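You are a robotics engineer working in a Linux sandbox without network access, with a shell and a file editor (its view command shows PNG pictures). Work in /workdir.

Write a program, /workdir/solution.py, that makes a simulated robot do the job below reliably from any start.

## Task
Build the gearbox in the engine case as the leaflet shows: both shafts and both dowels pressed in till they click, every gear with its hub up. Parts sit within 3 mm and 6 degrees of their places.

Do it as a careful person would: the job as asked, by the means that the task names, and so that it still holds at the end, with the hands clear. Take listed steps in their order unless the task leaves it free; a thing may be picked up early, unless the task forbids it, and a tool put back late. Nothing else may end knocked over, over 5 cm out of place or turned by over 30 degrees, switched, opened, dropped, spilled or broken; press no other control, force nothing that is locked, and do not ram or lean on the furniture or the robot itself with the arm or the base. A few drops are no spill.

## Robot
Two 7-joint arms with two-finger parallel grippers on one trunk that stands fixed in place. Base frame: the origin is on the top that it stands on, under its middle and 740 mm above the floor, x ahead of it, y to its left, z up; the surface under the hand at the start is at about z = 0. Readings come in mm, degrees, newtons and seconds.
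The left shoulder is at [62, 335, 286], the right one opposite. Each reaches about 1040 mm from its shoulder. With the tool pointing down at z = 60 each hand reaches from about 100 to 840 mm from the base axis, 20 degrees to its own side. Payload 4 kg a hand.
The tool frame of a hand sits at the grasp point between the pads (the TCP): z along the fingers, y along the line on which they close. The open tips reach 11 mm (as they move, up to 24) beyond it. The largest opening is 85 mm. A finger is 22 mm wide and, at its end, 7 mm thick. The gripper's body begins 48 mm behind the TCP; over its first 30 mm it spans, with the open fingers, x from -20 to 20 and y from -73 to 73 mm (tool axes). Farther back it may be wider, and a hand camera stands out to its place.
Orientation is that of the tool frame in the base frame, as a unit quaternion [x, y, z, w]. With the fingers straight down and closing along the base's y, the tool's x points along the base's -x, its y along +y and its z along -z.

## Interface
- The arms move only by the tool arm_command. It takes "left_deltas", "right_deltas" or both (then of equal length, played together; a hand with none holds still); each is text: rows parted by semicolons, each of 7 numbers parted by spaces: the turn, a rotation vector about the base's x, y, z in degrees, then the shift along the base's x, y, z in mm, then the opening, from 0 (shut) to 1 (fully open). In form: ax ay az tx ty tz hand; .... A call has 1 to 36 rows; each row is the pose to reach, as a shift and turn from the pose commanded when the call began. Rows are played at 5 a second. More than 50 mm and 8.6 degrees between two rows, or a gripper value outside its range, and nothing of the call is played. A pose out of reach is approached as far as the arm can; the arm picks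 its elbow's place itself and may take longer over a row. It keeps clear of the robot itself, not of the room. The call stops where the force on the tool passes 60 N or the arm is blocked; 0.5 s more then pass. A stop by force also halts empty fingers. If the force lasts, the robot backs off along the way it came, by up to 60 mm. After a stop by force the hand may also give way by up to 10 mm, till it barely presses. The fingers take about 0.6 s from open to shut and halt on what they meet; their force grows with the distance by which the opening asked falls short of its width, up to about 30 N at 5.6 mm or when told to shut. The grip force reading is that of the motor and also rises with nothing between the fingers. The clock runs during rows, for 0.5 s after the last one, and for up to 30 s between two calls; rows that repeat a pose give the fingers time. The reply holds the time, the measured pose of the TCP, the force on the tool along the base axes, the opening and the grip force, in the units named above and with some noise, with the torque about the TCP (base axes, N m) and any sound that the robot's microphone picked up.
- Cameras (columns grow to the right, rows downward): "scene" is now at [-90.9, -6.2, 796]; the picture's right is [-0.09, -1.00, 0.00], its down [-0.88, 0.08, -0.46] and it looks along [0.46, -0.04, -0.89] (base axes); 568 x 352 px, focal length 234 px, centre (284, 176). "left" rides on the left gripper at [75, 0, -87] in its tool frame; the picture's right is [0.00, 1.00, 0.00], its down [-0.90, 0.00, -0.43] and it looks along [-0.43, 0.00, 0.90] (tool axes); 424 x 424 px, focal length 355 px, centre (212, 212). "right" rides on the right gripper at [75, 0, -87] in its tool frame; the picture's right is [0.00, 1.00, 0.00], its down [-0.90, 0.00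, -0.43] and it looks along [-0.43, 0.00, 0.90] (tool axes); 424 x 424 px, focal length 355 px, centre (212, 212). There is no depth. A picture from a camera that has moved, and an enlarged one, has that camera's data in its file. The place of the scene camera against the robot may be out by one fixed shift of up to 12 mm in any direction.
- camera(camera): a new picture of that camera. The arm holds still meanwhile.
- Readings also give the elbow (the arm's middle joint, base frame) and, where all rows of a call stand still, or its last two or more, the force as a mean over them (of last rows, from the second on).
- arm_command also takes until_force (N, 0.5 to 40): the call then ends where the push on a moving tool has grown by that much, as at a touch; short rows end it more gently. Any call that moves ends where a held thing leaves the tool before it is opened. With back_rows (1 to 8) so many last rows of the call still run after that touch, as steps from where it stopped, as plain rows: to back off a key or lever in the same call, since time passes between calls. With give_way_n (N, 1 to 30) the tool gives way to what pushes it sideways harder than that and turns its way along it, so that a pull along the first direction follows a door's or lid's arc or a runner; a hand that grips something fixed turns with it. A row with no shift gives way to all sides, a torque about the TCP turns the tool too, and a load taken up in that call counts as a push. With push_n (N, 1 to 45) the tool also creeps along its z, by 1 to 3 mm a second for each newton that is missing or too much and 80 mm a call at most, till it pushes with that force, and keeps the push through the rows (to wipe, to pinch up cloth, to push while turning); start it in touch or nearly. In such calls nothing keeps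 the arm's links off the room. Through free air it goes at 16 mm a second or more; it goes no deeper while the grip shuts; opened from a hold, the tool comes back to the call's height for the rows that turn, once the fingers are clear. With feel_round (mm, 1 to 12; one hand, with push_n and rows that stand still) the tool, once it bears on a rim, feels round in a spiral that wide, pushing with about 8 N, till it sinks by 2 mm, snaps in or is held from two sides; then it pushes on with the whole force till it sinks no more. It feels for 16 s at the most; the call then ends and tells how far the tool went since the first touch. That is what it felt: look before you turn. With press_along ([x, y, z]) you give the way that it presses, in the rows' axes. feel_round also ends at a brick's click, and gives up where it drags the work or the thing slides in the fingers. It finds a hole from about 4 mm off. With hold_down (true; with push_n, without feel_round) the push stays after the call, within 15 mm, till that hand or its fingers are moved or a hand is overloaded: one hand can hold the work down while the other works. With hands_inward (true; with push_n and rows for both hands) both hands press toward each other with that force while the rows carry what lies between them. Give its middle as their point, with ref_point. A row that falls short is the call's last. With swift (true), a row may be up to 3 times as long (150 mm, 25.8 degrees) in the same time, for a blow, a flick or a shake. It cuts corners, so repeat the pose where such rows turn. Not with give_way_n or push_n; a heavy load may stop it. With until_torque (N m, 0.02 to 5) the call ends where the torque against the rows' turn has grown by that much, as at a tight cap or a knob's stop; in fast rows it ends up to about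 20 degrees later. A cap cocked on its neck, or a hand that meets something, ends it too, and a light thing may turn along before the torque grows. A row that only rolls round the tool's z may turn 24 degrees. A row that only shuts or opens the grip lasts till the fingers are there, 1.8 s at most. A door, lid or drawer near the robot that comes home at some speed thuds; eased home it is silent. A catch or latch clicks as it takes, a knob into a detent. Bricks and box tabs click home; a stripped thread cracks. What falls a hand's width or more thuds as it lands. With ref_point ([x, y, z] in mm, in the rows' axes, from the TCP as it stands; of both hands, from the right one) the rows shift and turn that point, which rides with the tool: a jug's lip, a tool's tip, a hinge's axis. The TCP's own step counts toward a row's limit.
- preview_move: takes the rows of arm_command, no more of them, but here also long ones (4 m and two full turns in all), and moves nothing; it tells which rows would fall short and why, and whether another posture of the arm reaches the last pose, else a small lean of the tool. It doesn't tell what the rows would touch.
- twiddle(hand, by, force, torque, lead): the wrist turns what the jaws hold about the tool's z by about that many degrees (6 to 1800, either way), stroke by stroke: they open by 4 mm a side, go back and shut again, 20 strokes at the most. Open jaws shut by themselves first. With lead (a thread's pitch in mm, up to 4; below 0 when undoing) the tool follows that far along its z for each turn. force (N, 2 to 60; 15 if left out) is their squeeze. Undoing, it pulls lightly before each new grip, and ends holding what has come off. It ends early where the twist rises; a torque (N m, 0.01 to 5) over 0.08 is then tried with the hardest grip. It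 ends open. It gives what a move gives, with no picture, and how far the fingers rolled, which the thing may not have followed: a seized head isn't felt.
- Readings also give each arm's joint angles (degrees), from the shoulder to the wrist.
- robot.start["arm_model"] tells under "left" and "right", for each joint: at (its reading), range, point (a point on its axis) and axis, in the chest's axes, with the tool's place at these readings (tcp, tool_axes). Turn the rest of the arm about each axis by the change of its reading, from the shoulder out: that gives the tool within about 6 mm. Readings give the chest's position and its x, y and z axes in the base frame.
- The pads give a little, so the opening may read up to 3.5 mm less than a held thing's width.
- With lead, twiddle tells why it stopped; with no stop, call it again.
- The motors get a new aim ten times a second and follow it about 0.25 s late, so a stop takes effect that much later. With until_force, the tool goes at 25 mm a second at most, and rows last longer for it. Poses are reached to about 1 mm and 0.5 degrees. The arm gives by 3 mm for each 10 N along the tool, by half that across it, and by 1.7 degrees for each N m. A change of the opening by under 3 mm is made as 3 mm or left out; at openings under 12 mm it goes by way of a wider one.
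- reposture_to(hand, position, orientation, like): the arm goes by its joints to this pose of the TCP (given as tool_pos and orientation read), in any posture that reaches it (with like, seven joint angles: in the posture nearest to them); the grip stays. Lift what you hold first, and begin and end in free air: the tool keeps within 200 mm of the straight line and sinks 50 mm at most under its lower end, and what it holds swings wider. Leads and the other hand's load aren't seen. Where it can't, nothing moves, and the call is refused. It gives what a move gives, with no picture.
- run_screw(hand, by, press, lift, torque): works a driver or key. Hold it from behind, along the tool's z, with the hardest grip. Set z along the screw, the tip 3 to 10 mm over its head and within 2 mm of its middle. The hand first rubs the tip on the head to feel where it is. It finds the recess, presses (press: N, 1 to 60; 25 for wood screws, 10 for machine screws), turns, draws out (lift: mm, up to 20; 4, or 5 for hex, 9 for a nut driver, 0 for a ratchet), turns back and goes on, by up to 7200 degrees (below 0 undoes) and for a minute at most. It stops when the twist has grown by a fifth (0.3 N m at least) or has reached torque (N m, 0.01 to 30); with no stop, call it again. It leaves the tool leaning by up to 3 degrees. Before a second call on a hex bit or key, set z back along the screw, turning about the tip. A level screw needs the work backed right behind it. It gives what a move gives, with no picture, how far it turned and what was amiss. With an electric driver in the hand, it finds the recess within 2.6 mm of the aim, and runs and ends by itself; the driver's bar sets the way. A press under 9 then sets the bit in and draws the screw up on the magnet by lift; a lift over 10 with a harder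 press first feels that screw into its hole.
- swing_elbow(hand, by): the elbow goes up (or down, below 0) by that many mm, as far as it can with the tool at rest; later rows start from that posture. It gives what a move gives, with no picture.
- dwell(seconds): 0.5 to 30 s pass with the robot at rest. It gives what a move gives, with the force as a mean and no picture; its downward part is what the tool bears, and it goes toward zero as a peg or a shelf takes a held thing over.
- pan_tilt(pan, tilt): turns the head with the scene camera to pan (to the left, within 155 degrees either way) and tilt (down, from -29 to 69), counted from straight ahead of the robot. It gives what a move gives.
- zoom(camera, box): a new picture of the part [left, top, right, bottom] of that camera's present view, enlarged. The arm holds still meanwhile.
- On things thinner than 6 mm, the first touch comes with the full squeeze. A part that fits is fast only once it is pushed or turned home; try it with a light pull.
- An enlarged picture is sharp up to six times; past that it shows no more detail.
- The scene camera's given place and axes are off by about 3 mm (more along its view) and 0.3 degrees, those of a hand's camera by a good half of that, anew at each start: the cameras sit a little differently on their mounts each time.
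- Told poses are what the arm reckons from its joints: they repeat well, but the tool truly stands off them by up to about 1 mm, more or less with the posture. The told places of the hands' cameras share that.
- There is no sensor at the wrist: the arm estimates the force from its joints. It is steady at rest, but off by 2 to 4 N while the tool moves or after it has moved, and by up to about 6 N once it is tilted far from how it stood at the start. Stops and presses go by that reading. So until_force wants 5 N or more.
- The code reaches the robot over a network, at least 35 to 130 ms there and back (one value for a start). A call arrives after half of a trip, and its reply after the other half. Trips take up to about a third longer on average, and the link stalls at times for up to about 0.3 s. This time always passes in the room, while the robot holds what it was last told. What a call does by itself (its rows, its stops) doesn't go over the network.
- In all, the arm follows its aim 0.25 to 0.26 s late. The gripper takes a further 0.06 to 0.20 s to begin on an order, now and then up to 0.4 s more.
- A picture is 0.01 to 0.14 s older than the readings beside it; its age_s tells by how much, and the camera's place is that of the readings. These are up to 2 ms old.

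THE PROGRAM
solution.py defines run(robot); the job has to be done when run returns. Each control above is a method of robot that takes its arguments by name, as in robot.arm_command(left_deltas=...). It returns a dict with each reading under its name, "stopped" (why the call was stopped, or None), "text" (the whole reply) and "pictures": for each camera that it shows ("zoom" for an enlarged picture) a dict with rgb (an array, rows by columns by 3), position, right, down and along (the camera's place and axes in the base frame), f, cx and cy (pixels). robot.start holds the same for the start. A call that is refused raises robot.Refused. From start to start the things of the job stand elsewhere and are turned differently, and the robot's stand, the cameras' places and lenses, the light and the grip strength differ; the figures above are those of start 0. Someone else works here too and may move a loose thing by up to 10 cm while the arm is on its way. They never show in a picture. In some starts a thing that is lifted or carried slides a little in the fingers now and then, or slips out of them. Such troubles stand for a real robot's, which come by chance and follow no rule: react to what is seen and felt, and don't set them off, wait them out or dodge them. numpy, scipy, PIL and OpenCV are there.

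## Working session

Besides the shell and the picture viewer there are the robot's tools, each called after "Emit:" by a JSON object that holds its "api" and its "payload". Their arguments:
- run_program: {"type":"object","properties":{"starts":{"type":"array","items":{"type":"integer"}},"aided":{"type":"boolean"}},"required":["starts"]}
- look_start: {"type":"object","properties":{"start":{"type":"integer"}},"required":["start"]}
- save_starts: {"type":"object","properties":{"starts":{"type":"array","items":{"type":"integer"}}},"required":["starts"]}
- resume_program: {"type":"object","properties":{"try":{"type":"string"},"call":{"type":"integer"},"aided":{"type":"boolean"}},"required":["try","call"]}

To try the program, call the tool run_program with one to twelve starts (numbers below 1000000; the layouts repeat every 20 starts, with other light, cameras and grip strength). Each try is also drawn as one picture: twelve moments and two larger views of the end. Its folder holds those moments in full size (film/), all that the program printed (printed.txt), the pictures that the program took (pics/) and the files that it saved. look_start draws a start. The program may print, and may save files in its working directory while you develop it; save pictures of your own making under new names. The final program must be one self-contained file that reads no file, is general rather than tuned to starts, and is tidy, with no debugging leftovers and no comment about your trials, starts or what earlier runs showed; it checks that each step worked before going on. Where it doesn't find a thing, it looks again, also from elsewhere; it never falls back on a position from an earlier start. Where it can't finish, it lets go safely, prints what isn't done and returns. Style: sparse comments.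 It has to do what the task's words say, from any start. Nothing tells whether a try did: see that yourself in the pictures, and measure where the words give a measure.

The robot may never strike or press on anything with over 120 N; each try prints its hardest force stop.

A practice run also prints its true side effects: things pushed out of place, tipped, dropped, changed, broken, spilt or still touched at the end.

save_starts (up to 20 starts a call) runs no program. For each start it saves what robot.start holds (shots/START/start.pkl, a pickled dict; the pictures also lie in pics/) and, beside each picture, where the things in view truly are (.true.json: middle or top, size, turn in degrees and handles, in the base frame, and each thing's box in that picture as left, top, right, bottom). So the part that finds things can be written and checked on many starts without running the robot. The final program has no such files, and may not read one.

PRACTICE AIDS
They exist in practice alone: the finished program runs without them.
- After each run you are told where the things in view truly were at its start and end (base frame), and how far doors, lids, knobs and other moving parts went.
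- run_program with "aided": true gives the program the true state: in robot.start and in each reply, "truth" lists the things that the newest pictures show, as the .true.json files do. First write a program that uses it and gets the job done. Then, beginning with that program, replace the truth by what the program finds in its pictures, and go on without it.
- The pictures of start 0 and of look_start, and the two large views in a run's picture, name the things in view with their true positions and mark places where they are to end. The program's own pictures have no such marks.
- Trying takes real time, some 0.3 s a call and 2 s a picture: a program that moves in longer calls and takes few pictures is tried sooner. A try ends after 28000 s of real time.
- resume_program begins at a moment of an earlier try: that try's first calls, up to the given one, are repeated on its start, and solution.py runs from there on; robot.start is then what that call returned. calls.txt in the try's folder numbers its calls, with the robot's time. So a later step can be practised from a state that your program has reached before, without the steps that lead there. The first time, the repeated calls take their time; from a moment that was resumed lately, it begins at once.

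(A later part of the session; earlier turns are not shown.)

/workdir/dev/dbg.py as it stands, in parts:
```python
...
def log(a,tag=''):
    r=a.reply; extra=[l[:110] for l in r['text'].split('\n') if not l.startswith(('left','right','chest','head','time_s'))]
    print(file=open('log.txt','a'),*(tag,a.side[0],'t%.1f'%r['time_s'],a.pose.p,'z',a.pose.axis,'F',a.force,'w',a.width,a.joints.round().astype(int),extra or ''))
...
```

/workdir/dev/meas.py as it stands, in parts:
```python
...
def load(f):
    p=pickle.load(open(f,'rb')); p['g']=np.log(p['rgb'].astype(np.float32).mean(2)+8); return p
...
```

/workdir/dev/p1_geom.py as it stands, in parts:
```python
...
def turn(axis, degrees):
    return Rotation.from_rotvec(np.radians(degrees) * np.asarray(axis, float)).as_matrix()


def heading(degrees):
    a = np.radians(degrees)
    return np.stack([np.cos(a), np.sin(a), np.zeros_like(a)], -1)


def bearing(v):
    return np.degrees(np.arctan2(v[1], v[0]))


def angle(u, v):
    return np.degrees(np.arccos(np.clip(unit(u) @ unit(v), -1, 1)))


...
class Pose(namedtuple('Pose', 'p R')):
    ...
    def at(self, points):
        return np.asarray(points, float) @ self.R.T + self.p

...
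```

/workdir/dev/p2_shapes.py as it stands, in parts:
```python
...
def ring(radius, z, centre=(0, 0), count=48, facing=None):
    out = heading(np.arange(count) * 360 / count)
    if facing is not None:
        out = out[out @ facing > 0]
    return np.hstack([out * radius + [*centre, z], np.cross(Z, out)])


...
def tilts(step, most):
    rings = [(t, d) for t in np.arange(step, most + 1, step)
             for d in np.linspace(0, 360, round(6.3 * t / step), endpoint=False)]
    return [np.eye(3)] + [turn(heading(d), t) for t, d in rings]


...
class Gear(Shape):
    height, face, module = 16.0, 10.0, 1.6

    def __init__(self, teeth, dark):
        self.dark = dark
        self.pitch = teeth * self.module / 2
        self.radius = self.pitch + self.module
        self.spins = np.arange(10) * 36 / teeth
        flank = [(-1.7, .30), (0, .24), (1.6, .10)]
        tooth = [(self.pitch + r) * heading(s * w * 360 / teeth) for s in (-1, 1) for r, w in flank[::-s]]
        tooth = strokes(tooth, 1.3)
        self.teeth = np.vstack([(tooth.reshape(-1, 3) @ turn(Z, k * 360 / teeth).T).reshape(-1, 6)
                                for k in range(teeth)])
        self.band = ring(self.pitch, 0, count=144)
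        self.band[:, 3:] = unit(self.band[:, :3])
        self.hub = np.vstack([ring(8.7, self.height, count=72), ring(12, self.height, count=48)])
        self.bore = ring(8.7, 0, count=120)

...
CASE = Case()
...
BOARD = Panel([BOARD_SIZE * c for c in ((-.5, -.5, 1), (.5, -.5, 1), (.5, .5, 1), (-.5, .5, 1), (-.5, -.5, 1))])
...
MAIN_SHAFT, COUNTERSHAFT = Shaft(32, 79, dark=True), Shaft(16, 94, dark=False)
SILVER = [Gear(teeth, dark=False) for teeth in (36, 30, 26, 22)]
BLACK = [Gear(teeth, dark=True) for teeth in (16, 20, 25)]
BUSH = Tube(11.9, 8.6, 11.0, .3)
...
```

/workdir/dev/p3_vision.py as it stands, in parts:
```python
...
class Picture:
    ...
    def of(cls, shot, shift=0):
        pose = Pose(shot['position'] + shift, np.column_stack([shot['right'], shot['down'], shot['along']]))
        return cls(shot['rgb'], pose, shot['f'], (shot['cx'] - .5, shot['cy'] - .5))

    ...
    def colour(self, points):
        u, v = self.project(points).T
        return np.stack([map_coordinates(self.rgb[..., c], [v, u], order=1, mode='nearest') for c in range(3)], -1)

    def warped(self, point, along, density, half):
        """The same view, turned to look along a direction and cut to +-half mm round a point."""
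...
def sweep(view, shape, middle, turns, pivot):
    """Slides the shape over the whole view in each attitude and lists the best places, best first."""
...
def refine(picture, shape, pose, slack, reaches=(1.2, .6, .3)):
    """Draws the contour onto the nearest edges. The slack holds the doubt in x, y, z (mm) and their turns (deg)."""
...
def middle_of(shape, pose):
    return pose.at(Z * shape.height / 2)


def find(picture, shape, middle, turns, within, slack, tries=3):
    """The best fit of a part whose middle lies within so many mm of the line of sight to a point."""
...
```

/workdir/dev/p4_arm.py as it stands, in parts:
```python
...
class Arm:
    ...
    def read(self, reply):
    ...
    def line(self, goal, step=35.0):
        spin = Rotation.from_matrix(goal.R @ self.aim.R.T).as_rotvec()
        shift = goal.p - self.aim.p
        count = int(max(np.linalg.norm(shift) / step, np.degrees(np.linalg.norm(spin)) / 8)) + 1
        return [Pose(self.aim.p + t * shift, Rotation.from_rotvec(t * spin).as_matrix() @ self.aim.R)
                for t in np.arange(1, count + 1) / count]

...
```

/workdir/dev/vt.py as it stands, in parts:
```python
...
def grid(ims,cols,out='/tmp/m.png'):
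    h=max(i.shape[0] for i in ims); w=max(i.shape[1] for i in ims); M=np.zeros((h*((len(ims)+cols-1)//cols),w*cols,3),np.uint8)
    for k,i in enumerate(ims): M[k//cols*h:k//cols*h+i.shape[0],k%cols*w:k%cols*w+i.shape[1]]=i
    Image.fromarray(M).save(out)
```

View /tmp/m.png

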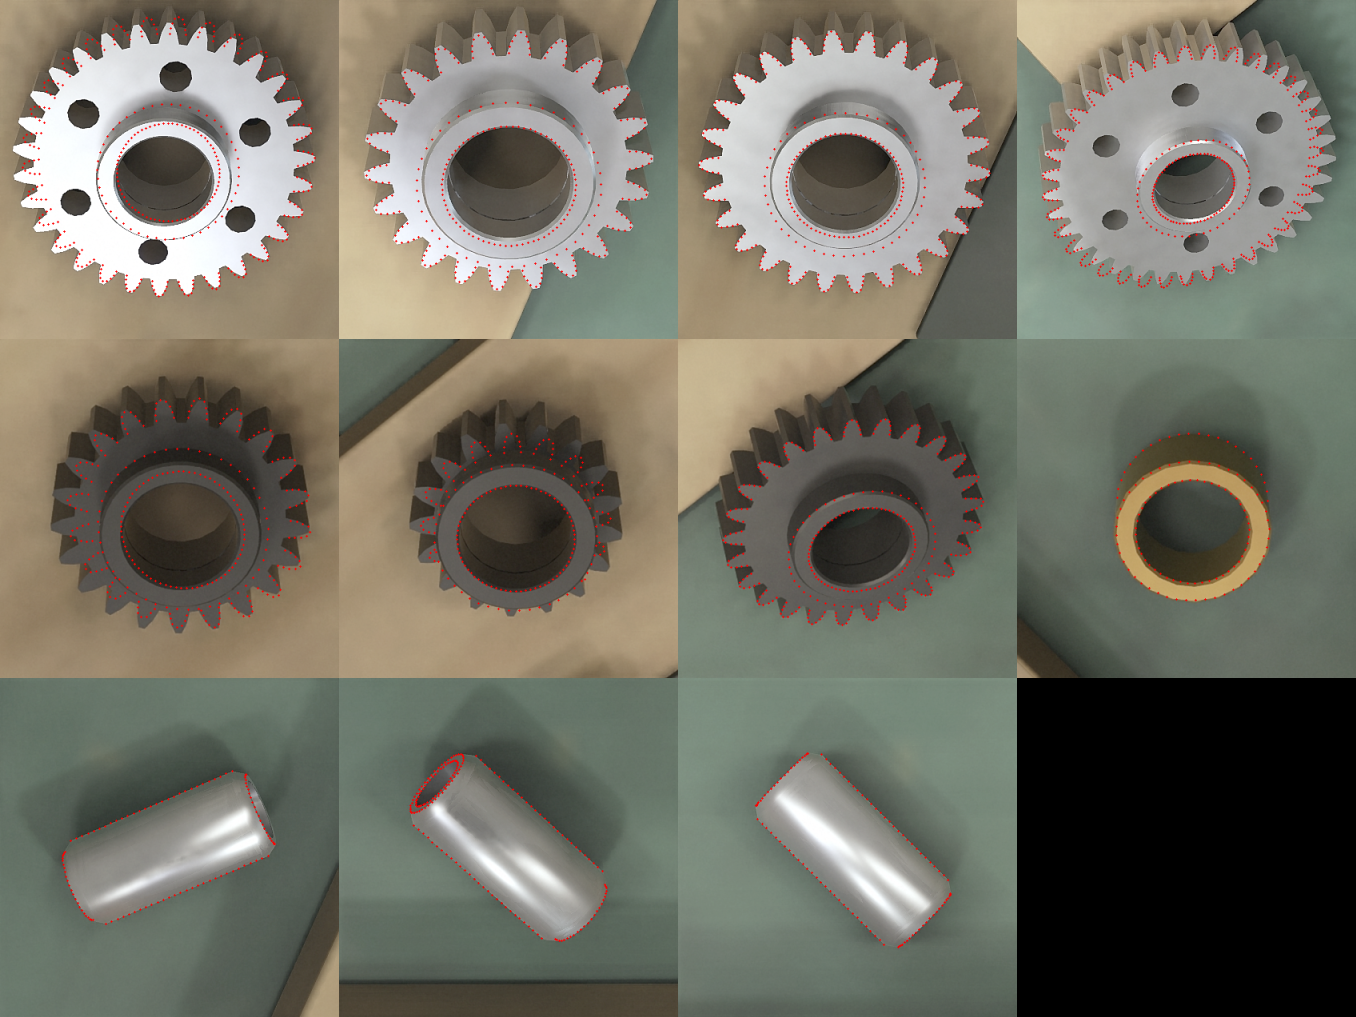

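```bash
cd /workdir; cat > /tmp/b.py <<'E'
exec(open('/workdir/dev/vt.py').read())
D='/workdir/runs/005_start0/'
for nm,Ns,c in(('g52',(29,30,31,32),[341,234,20]),('g38',(22,),[233,156,20]),('g45',(26,),[441,57,20]),('g61',(35,36,37,38),[201,300,15]),('g36',(19,20,21,22),[275,-330,20]),('g29',(15,16,17),[457,-138,20]),('g43',(25,),[200,-289,14])):
    pics=[Picture.of(pickle.load(open(f,'rb'))) for f in sorted(glob.glob(D+nm+'_*.pkl'))]
    res=[]
    for N in Ns:
      for m in (1.65,1.7,1.75,1.8):
        for face in (9,10):
            Gear.module=m; Gear.face=face; sh=Gear(N,0)
            fits=[find(pic,sh,np.array(c,float),tilts(9,20),8,[10,10,10,15,15,15],2) for pic in pics]
            res.append((np.mean([f.score for f in fits]),N,m,face,np.array([middle_of(sh,f.pose)[2]-c[2] for f in fits])))
    res.sort(key=lambda r:-r[0])
    for r in res[:3]: print(nm,'%.2f'%r[0],*r[1:])
E
python3 /tmp/b.py
```

```text
g52 0.95 30 1.8 10 [-1.75 -1.98 -2.02]
g52 0.95 30 1.7 10 [6.91 6.52 7.29]
g52 0.94 30 1.75 10 [2.56 1.99 2.34]
g38 0.95 22 1.8 10 [-1.2  -1.32 -1.32]
g38 0.94 22 1.7 10 [5.93 6.44 6.7 ]
g38 0.93 22 1.75 10 [2.11 1.89 1.92]
g45 0.95 26 1.7 10 [6.5  6.34 7.84]
g45 0.93 26 1.8 10 [-1.79 -1.77 -1.86]
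g45 0.92 26 1.75 9 [2.51 2.22 3.94]
g61 0.88 35 1.8 10 [-4.43 -4.53 -4.57]
g61 0.87 35 1.7 10 [9.56 6.46 9.48]
g61 0.87 35 1.75 10 [2.25 0.66 2.18]
g36 0.82 21 1.7 10 [5.5  2.94 5.01]
g36 0.81 21 1.75 10 [ 0.45 -1.33 -0.87]
g36 0.80 21 1.65 10 [9.55 6.67 9.83]
g29 0.85 17 1.75 10 [ 1.12 -1.39 -0.6 ]
g29 0.84 17 1.7 10 [5.33 0.25 4.91]
g29 0.80 17 1.8 10 [-1.66 -4.04 -4.31]
g43 0.80 25 1.8 10 [-6.95 -4.9  -7.22]
g43 0.79 25 1.7 10 [6.34 3.08 6.18]
g43 0.78 25 1.75 10 [-0.5  -0.48 -1.1 ]
```

```bash
cd /workdir; python3 - <<'E'
import re
s=open('dev/p2_shapes.py').read()
s=s.replace("height, face, module = 16.0, 10.0, 1.6","height, face, module = 16.0, 10.0, 1.775")
s=s.replace("(36, 30, 26, 22)","(35, 30, 26, 22)").replace("(16, 20, 25)","(17, 21, 25)")
open('dev/p2_shapes.py','w').write(s)
E
cat > /tmp/b.py <<'E'
exec(open('/workdir/dev/vt.py').read())
D='/workdir/runs/005_start0/'
import matplotlib; matplotlib.use('Agg'); import matplotlib.pyplot as plt
fig,ax=plt.subplots(4,4,figsize=(16,13)); ax=ax.ravel()
for k,(nm,sh,c) in enumerate((('g52',SILVER[1],[341,234,20]),('g38',SILVER[3],[233,156,20]),('g45',SILVER[2],[441,57,20]),('g61',SILVER[0],[201,300,15]),('g36',BLACK[1],[275,-330,20]),('g29',BLACK[0],[457,-138,20]),('g43',BLACK[2],[200,-289,14]))):
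    for j,f in enumerate(sorted(glob.glob(D+nm+'_*.pkl'))):
        pic=Picture.of(pickle.load(open(f,'rb')))
        fit=find(pic,sh,np.array(c,float),tilts(9,30),8,[10,10,10,15,15,15])
        print(nm,'%.2f'%fit.score,middle_of(sh,fit.pose)-c,'tilt %.1f'%angle(fit.pose.axis,Z))
        # averaged tooth image
        if j==0:
            N=round(sh.pitch*2/sh.module); g=np.linspace(-4,4,161); u,v=np.meshgrid(g,g)
            pts=np.stack([sh.pitch+v,u,0*u+10],-1).reshape(-1,3); acc=0
            for t in range(N): acc=acc+pic.colour(fit.pose.at(pts@turn(Z,t*360/N).T)).mean(1)
            ax[k].imshow(acc.reshape(161,161),origin='lower',extent=(-4,4,-4,4)); T=sh.teeth[:len(sh.teeth)//N]; ax[k].plot(T[:,1],T[:,0]-sh.pitch,'r.'); ax[k].set_title(nm)
        r=np.arange(7,14,.05); a=heading(np.arange(360.)); prof=[pic.colour(fit.pose.at(a*x+16*Z)).mean() for x in r]
        ax[8+k].plot(r,prof); ax[8+k].grid(True)
plt.tight_layout(); plt.savefig('/tmp/m.png',dpi=80)
E
python3 /tmp/b.py
```

```text
Traceback (most recent call last):
  File "/tmp/b.py", line 3, in <module>
    import matplotlib; matplotlib.use('Agg'); import matplotlib.pyplot as plt
    ^^^^^^^^^^^^^^^^^
ModuleNotFoundError: No module named 'matplotlib'
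```

View /tmp/m.png

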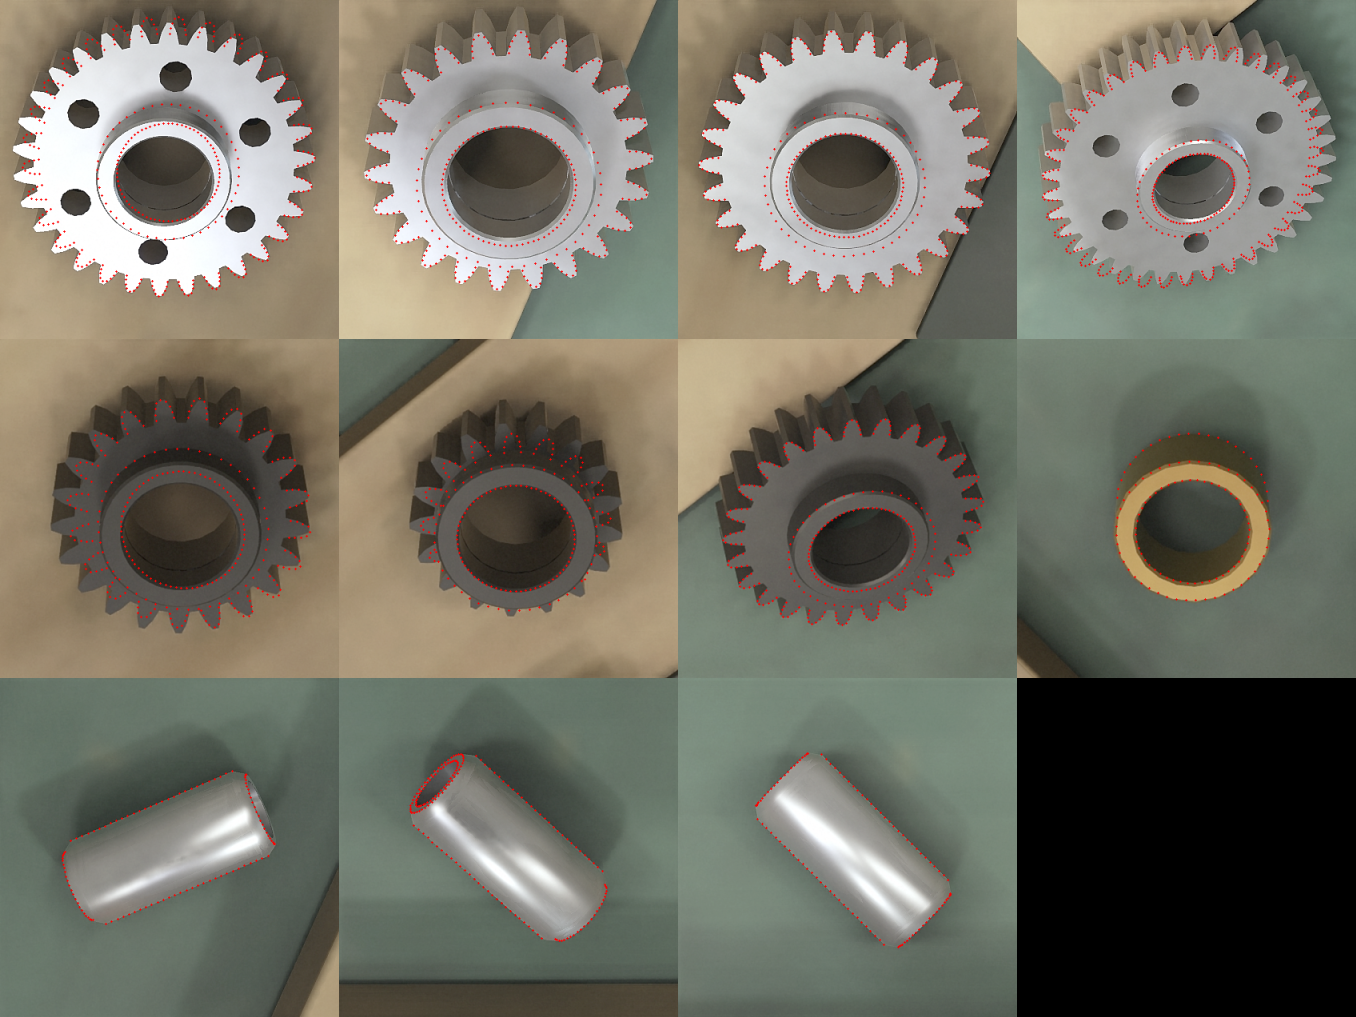

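```bash
cd /workdir; cat > /tmp/b.py <<'E'
exec(open('/workdir/dev/vt.py').read())
from scipy.signal import find_peaks
D='/workdir/runs/005_start0/'; ims=[]
for k,(nm,sh,c) in enumerate((('g52',SILVER[1],[341,234,20]),('g38',SILVER[3],[233,156,20]),('g45',SILVER[2],[441,57,20]),('g61',SILVER[0],[201,300,15]),('g36',BLACK[1],[275,-330,20]),('g29',BLACK[0],[457,-138,20]),('g43',BLACK[2],[200,-289,14]),('bush',BUSH,[297,-425,5.5]))):
    for j,f in enumerate(sorted(glob.glob(D+nm+'_*.pkl'))):
        pic=Picture.of(pickle.load(open(f,'rb')))
        fit=find(pic,sh,np.array(c,float),tilts(9,30),8,[10,10,10,15,15,15])
        r=np.arange(7,14,.05); a=heading(np.arange(360.)); prof=np.array([np.log(pic.colour(fit.pose.at(a*x+sh.height*Z)).mean(1)+12) for x in r])
        g=np.median(np.abs(np.gradient(prof,axis=0)),1); pk=find_peaks(g,height=.004)[0]
        print(nm,'%.2f'%fit.score,middle_of(sh,fit.pose)-c,'tilt %.1f'%angle(fit.pose.axis,Z),[(round(r[i],2).item(),int(g[i]*1000)) for i in pk])
        if j==0 and sh is not BUSH:
            N=round(sh.pitch*2/sh.module); g=np.linspace(-4,4,241); u,v=np.meshgrid(g,g)
            pts=np.stack([sh.pitch+v,u,0*u+10],-1).reshape(-1,3); acc=0
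            for t in range(N): acc=acc+pic.colour(fit.pose.at(pts@turn(Z,t*360/N).T)).mean(1)
            im=cv2.cvtColor(cv2.normalize(acc.reshape(241,241),None,0,255,cv2.NORM_MINMAX).astype(np.uint8),cv2.COLOR_GRAY2RGB)
            for t in sh.teeth[:len(sh.teeth)//N]: cv2.circle(im,(int(120+30*t[1]),int(120+30*(t[0]-sh.pitch))),2,(255,0,0),-1)
            ims.append(im)
grid(ims,4)
E
python3 /tmp/b.py
```

```text
g52 0.97 [ 2.14 -1.45  0.31] tilt 0.2 [(7.2, 4), (7.35, 4), (7.5, 4), (7.6, 4), (7.75, 4), (8.05, 4), (8.65, 72), (9.15, 313), (12.05, 296), (12.5, 17)]
g52 0.92 [ 2.28 -1.   -0.03] tilt 0.1 [(7.1, 4), (7.35, 4), (7.45, 4), (7.8, 4), (8.7, 62), (8.95, 20), (9.2, 94), (12.0, 61), (12.3, 23), (12.45, 24)]
g52 0.97 [ 1.44 -1.5   0.13] tilt 0.1 [(7.25, 7), (7.45, 7), (7.55, 7), (7.75, 6), (7.95, 4), (8.1, 4), (8.25, 4), (8.7, 121), (9.15, 179), (11.8, 14), (12.05, 190), (12.3, 108)]
g38 0.94 [ 1.05 -2.08  0.36] tilt 0.1 [(7.15, 5), (7.3, 5), (7.45, 5), (7.65, 5), (7.95, 5), (8.05, 5), (8.65, 83), (8.8, 80), (9.15, 139), (12.0, 129), (12.25, 19), (12.45, 22)]
g38 0.94 [ 1.59 -1.76  0.18] tilt 0.2 [(7.95, 4), (8.65, 51), (9.15, 152), (12.0, 144), (12.25, 27), (12.45, 23)]
g38 0.97 [ 0.9  -2.16  0.21] tilt 0.1 [(7.15, 6), (7.35, 6), (7.45, 6), (7.8, 5), (7.95, 6), (8.1, 5), (8.25, 5), (8.7, 135), (9.15, 176), (12.0, 168), (12.35, 52)]
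g45 0.96 [ 1.39 -1.69 -0.01] tilt 0.1 [(7.1, 4), (7.2, 4), (7.4, 4), (7.5, 4), (7.6, 4), (7.85, 4), (8.0, 4), (8.1, 4), (8.65, 72), (8.8, 81), (9.15, 194), (12.0, 198), (12.45, 24)]
g45 0.92 [ 1.8  -1.29  0.03] tilt 0.2 [(7.2, 5), (7.4, 6), (7.75, 5), (7.9, 4), (8.1, 5), (8.7, 88), (9.15, 116), (12.0, 80), (12.3, 30), (12.4, 35)]
g45 0.92 [ 1.2  -1.62  0.57] tilt 2.7 [(7.35, 5), (7.5, 6), (7.7, 8), (7.8, 8), (8.25, 42), (8.5, 77), (9.0, 87), (9.25, 28), (12.2, 124)]
g61 0.89 [ 1.61 -1.62 -1.16] tilt 14.9 [(8.2, 7), (8.65, 41), (9.2, 101), (9.45, 13), (12.0, 56), (12.6, 6)]
g61 0.87 [ 1.65 -1.42 -2.08] tilt 14.9 [(7.9, 5), (8.1, 7), (8.2, 7), (8.35, 7), (8.75, 19), (8.85, 18), (9.0, 26), (9.2, 75), (12.0, 30), (12.6, 4), (13.05, 4)]
g61 0.89 [ 2.17 -1.76 -1.25] tilt 14.9 [(7.95, 4), (8.5, 15), (8.75, 25), (9.2, 113), (12.0, 48), (12.25, 11), (12.55, 6)]
g36 0.79 [-1.68  0.43 -2.6 ] tilt 0.2 [(7.35, 7), (7.6, 7), (7.75, 6), (7.9, 6), (8.05, 7), (8.2, 7), (8.5, 16), (9.15, 111), (11.4, 4), (11.95, 81), (12.55, 9), (12.75, 6), (12.95, 5), (13.15, 5), (13.35, 5), (13.55, 5), (13.7, 5), (13.8, 5)]
g36 0.83 [-3.41 -1.63 -3.  ] tilt 0.1 [(7.15, 7), (7.3, 7), (7.5, 8), (7.6, 8), (7.75, 8), (7.95, 8), (8.05, 8), (8.35, 12), (8.55, 19), (8.85, 10), (9.2, 35), (9.7, 4), (9.9, 4), (11.95, 29), (12.3, 7), (12.45, 7), (12.65, 14), (13.2, 5), (13.3, 5), (13.45, 4), (13.7, 5), (13.8, 4)]
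g36 0.79 [-1.45 -1.63 -3.17] tilt 0.9 [(7.1, 7), (7.25, 7), (7.55, 6), (7.65, 6), (7.8, 6), (7.95, 6), (8.1, 6), (8.2, 6), (8.7, 39), (9.05, 39), (9.2, 31), (9.75, 4), (9.85, 4), (10.1, 4), (10.2, 4), (10.55, 4), (10.85, 4), (11.3, 4), (11.5, 4), (12.0, 34), (12.3, 29), (12.75, 5), (13.15, 6), (13.25, 5), (13.35, 6), (13.75, 5)]
g29 0.78 [-1.49 -0.15 -0.51] tilt 0.6 [(7.25, 7), (7.35, 7), (7.5, 7), (7.65, 7), (7.8, 8), (8.0, 7), (8.5, 15), (9.05, 105), (12.0, 100), (12.45, 8), (12.55, 8), (12.8, 5), (12.9, 4), (13.05, 5), (13.2, 5), (13.45, 5), (13.6, 5), (13.7, 4), (13.85, 4)]
g29 0.92 [-3.15 -1.36 -2.72] tilt 0.2 [(7.2, 8), (7.45, 8), (7.6, 9), (7.8, 8), (8.5, 19), (8.9, 16), (9.15, 76), (11.6, 4), (12.0, 86), (12.35, 8), (12.55, 9)]
g29 0.82 [-1.8  -1.42 -2.79] tilt 0.0 [(7.2, 6), (7.3, 6), (7.45, 6), (7.6, 6), (7.95, 6), (8.15, 6), (8.6, 16), (8.85, 14), (9.15, 97), (11.95, 72), (12.25, 22), (12.4, 14), (13.1, 5), (13.2, 5), (13.45, 5), (13.65, 4), (13.75, 4)]
g43 0.82 [-2.24  0.83 -3.93] tilt 17.5 [(7.25, 6), (7.35, 6), (7.55, 6), (7.65, 7), (8.0, 8), (8.4, 14), (8.6, 26), (8.85, 17), (9.15, 88), (11.95, 33), (12.35, 7), (12.55, 8), (12.9, 4)]
g43 0.80 [-3.21 -1.4  -2.64] tilt 17.6 [(7.2, 5), (7.75, 9), (8.0, 10), (8.1, 10), (8.45, 7), (8.6, 7), (9.1, 71), (12.0, 31), (12.9, 4), (13.1, 4), (13.3, 4)]
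g43 0.81 [-2.02 -1.59 -4.27] tilt 17.5 [(7.25, 6), (7.4, 6), (7.55, 6), (7.9, 7), (8.0, 7), (8.1, 7), (8.3, 10), (8.55, 17), (8.9, 12), (9.15, 61), (12.0, 37), (12.4, 5), (12.65, 8), (12.85, 6), (13.15, 4), (13.35, 4), (13.55, 4), (13.8, 4)]
bush 0.94 [-1.37  0.38 -1.3 ] tilt 1.7 [(7.2, 6), (7.35, 5), (7.6, 6), (7.75, 7), (7.95, 6), (8.55, 133), (9.05, 86), (11.3, 10), (11.6, 89), (12.3, 4), (12.7, 4), (13.2, 4), (13.85, 4)]
bush 0.91 [-1.05 -0.75 -1.16] tilt 1.6 [(7.1, 4), (7.2, 5), (7.35, 5), (7.5, 5), (7.75, 5), (8.45, 102), (9.15, 7), (9.25, 6), (11.7, 60), (12.3, 4)]
bush 0.94 [-0.26 -1.14 -1.02] tilt 2.3 [(7.15, 6), (7.25, 6), (7.35, 6), (7.6, 6), (7.75, 6), (7.85, 6), (8.0, 6), (8.2, 10), (8.55, 127), (9.1, 9), (11.6, 67), (12.3, 4), (12.4, 4), (12.55, 4), (12.7, 4), (12.85, 4), (13.05, 4), (13.2, 4), (13.4, 4)]
```

View /tmp/m.png

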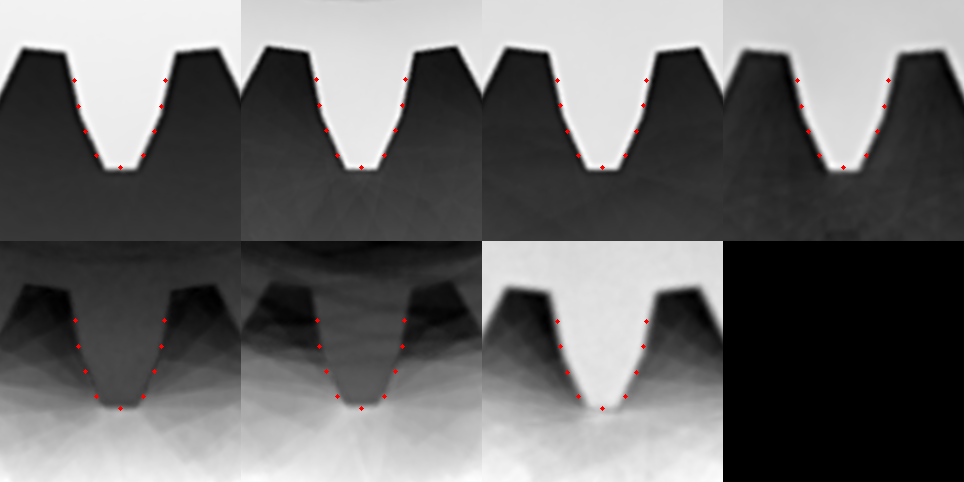

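```bash
cd /workdir; python3 - <<'E'
s=open('dev/p2_shapes.py').read()
s=s.replace("self.radius = self.pitch + self.module","self.radius = self.pitch + 1.65\n        self.width = 2 * self.pitch - 1.2")
s=s.replace("[(-1.7, .30), (0, .24), (1.6, .10)]","[(-2.2, .33), (0, .25), (1.65, .10)]")
s=s.replace("ring(8.7, self.height, count=72)","ring(9.15, self.height, count=72)")
s=s.replace("> 12.2]","> 12.6]")
open('dev/p2_shapes.py','w').write(s)
E
cat > /tmp/a2.py <<'E'
exec(open('/workdir/dev/vt.py').read())
c=pickle.load(open('/workdir/runs/011_start24/survey.pkl','rb')); pic=Picture.of(c)
v=pic.warped(np.array([350,0,12.]),-Z,1.3,(600,290))
Image.fromarray(v.rgb.astype(np.uint8)).save('/tmp/m.png')
for t in c['truth']: print(t['name'],np.round(t['centre']))
print(c['truth'][0])
E
python3 /tmp/a2.py
```

```text
largest silver gear [235. 286.  20.]
small black gear [449.  34.  20.]
large silver gear [430. 296.  20.]
middle black gear [ 183. -326.    8.]
small silver gear [469. 101.  20.]
large black gear [ 199. -107.   14.]
smallest silver gear [191. 185.   8.]
bronze bush [ 203. -418.    6.]
black main shaft [ 440. -230.   71.]
silver countershaft [ 440. -290.   71.]
hollow dowel [310. 118.  17.]
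hollow dowel [501. 177.   5.]
orange shop t-shirt [408. 533.  44.]
left engine case [321. -40.  27.]
{'name': 'largest silver gear', 'centre': [235.0, 286.0, 20.0], 'size': [61.0, 59.0, 16.0], 'yaw': -122.0, 'tilt': 0, 'foot_top_z': [12.0, 28.0]}
```

View /tmp/m.png

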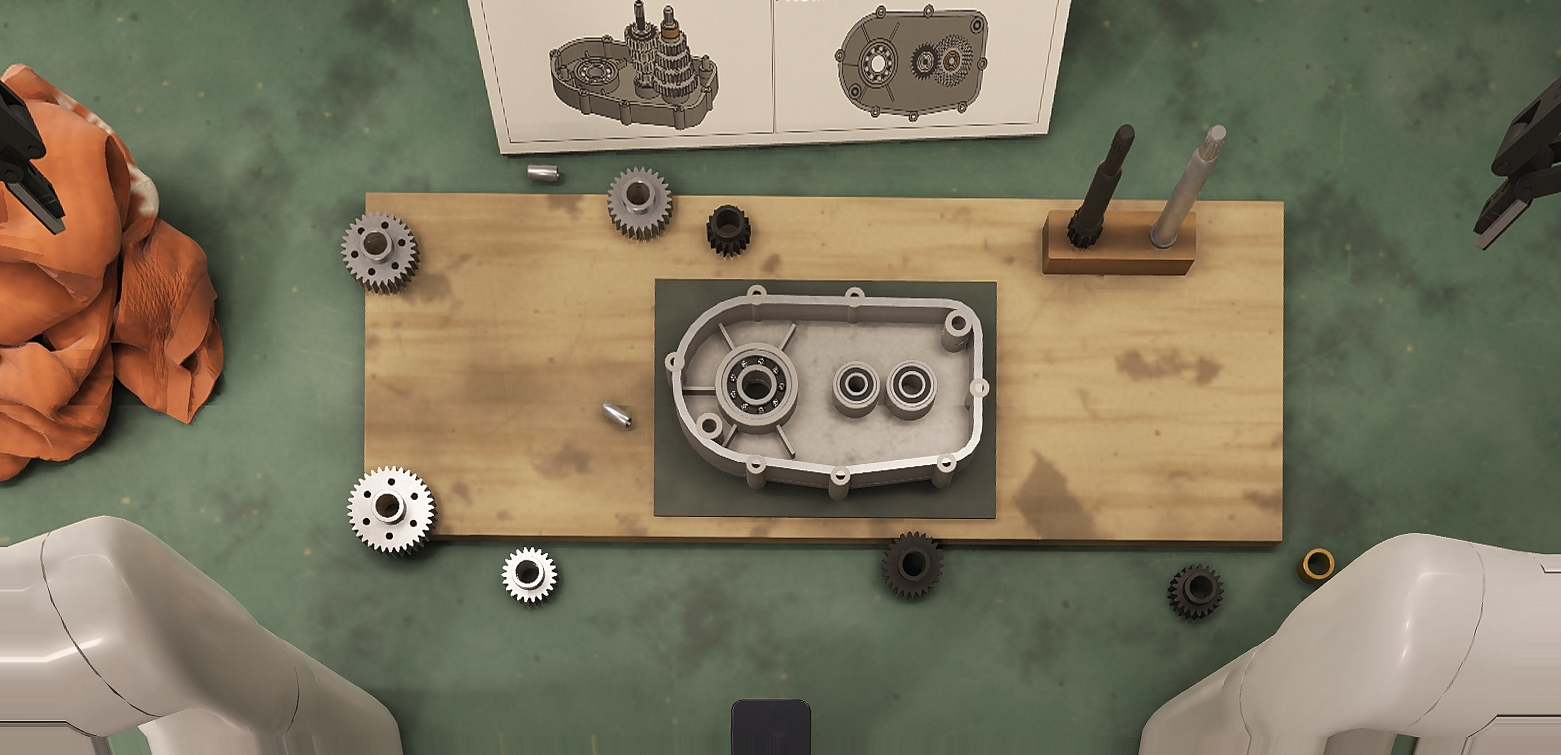

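```bash
cd /workdir; cat > /tmp/a2.py <<'E'
exec(open('/workdir/dev/vt.py').read())
acc=[];n=0
for f in sorted(glob.glob('/workdir/runs/01[01]_start*/survey.pkl')):
    c=pickle.load(open(f,'rb')); pic=Picture.of(c); T={t['name']:np.array(t['centre']) for t in c['truth']}; t0=time.time()
    mid=np.array([330,0,12.])
    v=pic.warped(mid,-Z,.5,(600,300))
    b=sweep(v,BOARD,mid,[turn(Z,a) for a in np.arange(-96,-83,1.)],12*Z)[0]
    b=refine(pic,BOARD,b.pose,[15,15,15,.3,.3,2],(8,4,2,1))
    mid=b.pose.at(20*Z)
    v=pic.warped(mid,-Z,1,(330,220))
    k=sweep(v,CASE,mid,[turn(Z,a) for a in np.arange(-102,-77,2.)],20*Z)[0]
    k2=refine(pic,CASE,k.pose,[5,5,5,.3,.3,2],(2,1,.6))
    tc=T['left engine case']
    print(f[-18:-11],'%.2f'%b.score,b.pose.p-[tc[0]+29,tc[1],0],'%.1f'%bearing(b.pose.R[:,0]),'| %.2f %.2f'%(k.score,k2.score),k2.pose.p-[tc[0]+5.2,tc[1]-23.2,14],'%.1f'%bearing(k2.pose.R[:,0]),'%.1fs'%(time.time()-t0))
    u,w=np.meshgrid(np.arange(-150,110,.2),np.arange(80,-90,-.2))
    acc.append(pic.colour(k2.pose.at(np.stack([u,w,0*u+26],-1).reshape(-1,3))).reshape(*u.shape,3))
im=np.mean(acc,0).astype(np.uint8).copy()
for x in range(-150,110,10): cv2.line(im,((x+150)*5,0),((x+150)*5,12 if x%50 else 30),(255,0,0))
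for y in range(-80,81,10): cv2.line(im,(0,(80-y)*5),(12 if y%50 else 30,(80-y)*5),(255,0,0))
for p in list(CASE.wall)+list(CASE.bolts)+list(CASE.bosses): cv2.circle(im,(int((p[0]+150)*5),int((80-p[1])*5)),3,(255,0,0),-1)
Image.fromarray(im).save('/tmp/m.png')
E
python3 /tmp/a2.py
```

```text
start20 0.88 [3.98 7.7  1.4 ] -90.0 | 0.70 0.85 [3.85 8.73 0.42] -90.1 0.6s
start21 0.85 [-3.19 -2.76  2.5 ] -89.9 | 0.70 0.86 [-3.24 -1.52  2.05] -89.9 0.5s
start22 0.85 [-2.67  0.79  3.6 ] -89.8 | 0.74 0.88 [-2.13  2.42  1.97] -89.8 0.5s
start23 0.89 [-3.19  2.01 11.96] -90.0 | 0.74 0.88 [-3.33  3.23 10.92] -90.0 0.5s
start24 0.84 [3.75 5.97 7.22] -90.3 | 0.72 0.87 [3.75 6.99 5.98] -90.4 0.5sTraceback (most recent call last):
  File "/tmp/a2.py", line 13, in <module>
    tc=T['left engine case']
       ~^^^^^^^^^^^^^^^^^^^^
KeyError: 'left engine case'
```

View /tmp/m.png

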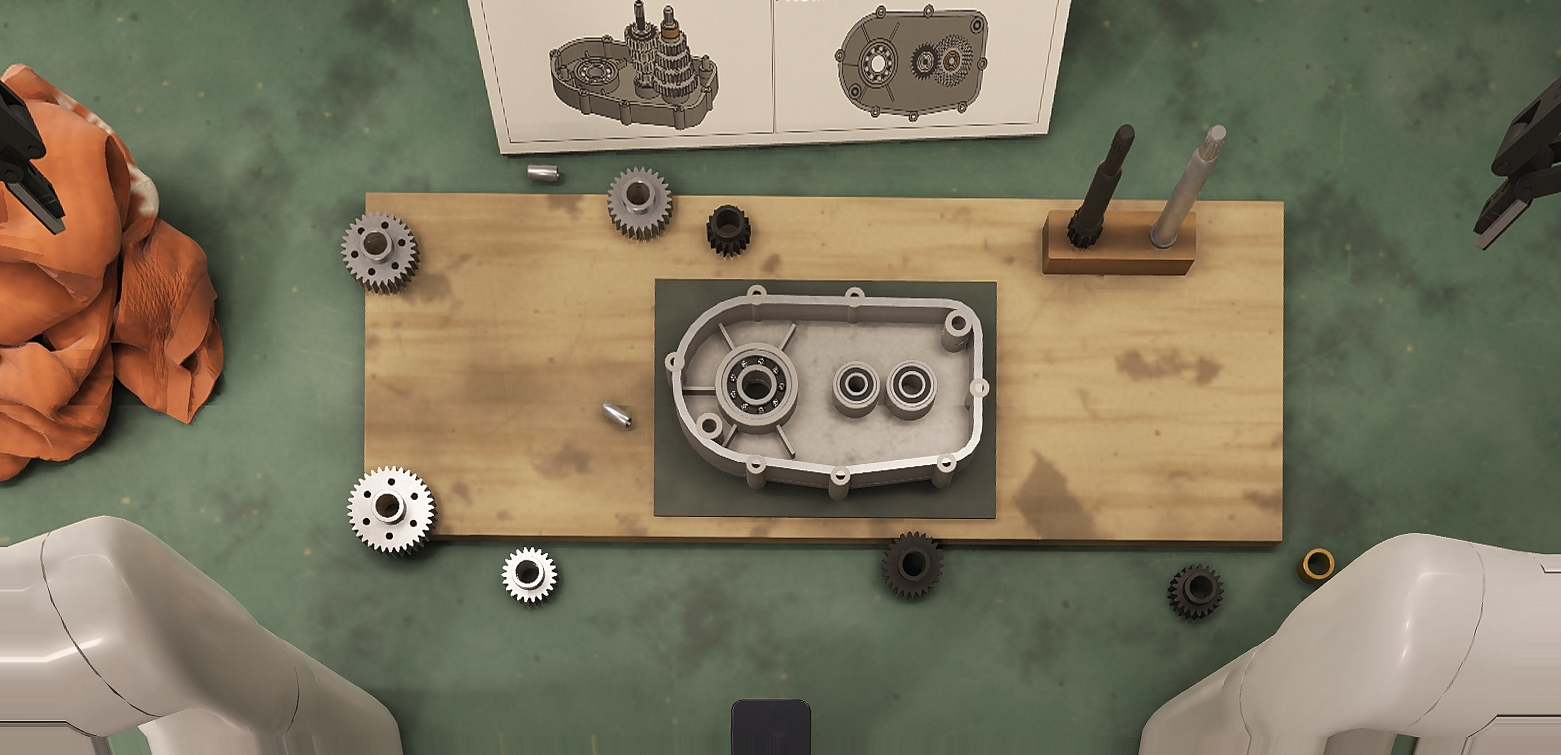

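```bash
cd /workdir; cat >> dev/vt.py <<'E'
import json
def truth(start,extra=()):
    T=list(extra)
    for f in glob.glob('/workdir/shots/%d/pics/*.true.json'%(start%20)):
        d=json.load(open(f)); T+=d if isinstance(d,list) else d.get('things',[])
    out=[]
    for t in T:
        if not any(o['name']==t['name'] and np.linalg.norm(np.subtract(o['centre'],t['centre']))<5 for o in out): out.append(t)
    return out
def surveys():
    for f in sorted(glob.glob('/workdir/runs/*_start*/survey.pkl')):
        c=pickle.load(open(f,'rb')); n=int(f.split('start')[1].split('/')[0]); yield n,Picture.of(c),truth(n,c.get('truth',()))
E
ls shots/5 shots/5/pics; head -c 300 shots/5/pics/*scene.true.json
sed -i 's|^for f in sorted.*|for n,pic,T in surveys():|; s|    c=pickle.load.*|    T={t["name"]:np.array(t["centre"]) for t in T}; t0=time.time()|; s|f\[-18:-11\]|n|' /tmp/a2.py; python3 /tmp/a2.py
```

```text
shots/5:
pics
start.pkl

shots/5/pics:
000_left.json
000_left.png
000_left.true.json
000_right.json
000_right.png
000_right.true.json
000_scene.json
000_scene.png
000_scene.true.json
{"time_s": 0.0, "things": [{"name": "largest silver gear", "centre": [144.0, 133.0, 14.0], "size": [61.0, 59.0, 16.0], "yaw": -160.0, "tilt": 13, "foot_top_z": [-2.0, 30.0], "box": [207, 213, 231, 238]}, {"name": "small black gear", "centre": [306.0, -141.0, 20.0], "size": [29.0, 28.0, 16.0], "yaw":20 0.88 [3.98 7.7  1.4 ] -90.0 | 0.70 0.85 [3.85 8.73 0.42] -90.1 0.5s
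21 0.85 [-3.19 -2.76  2.5 ] -89.9 | 0.70 0.86 [-3.24 -1.52  2.05] -89.9 0.5s
22 0.85 [-2.67  0.79  3.6 ] -89.8 | 0.74 0.88 [-2.13  2.42  1.97] -89.8 0.5s
23 0.89 [-3.19  2.01 11.96] -90.0 | 0.74 0.88 [-3.33  3.23 10.92] -90.0 0.5s
24 0.84 [3.75 5.97 7.22] -90.3 | 0.72 0.87 [3.75 6.99 5.98] -90.4 0.5s
25 0.88 [ 0.31 -2.81  5.2 ] -89.8 | 0.70 0.87 [-0.13 -1.37  4.81] -89.8 0.5s
26 0.85 [ 0.34  1.98 11.38] -90.1 | 0.71 0.85 [-0.33  3.58 11.22] -90.1 0.5s
27 0.85 [-1.99 -6.05 11.8 ] -89.9 | 0.73 0.87 [-2.04 -4.57 10.79] -89.9 0.5s
28 0.87 [-1.65  0.35  7.63] -89.8 | 0.74 0.89 [-1.75  1.96  6.55] -89.8 0.5s
29 0.86 [ 5.56 -0.31  2.74] -90.0 | 0.70 0.85 [5.14 1.02 2.36] -90.1 0.5s
30 0.89 [-0.46 -0.15  1.03] -89.8 | 0.73 0.87 [-0.49  1.62  0.04] -89.8 0.5s
```

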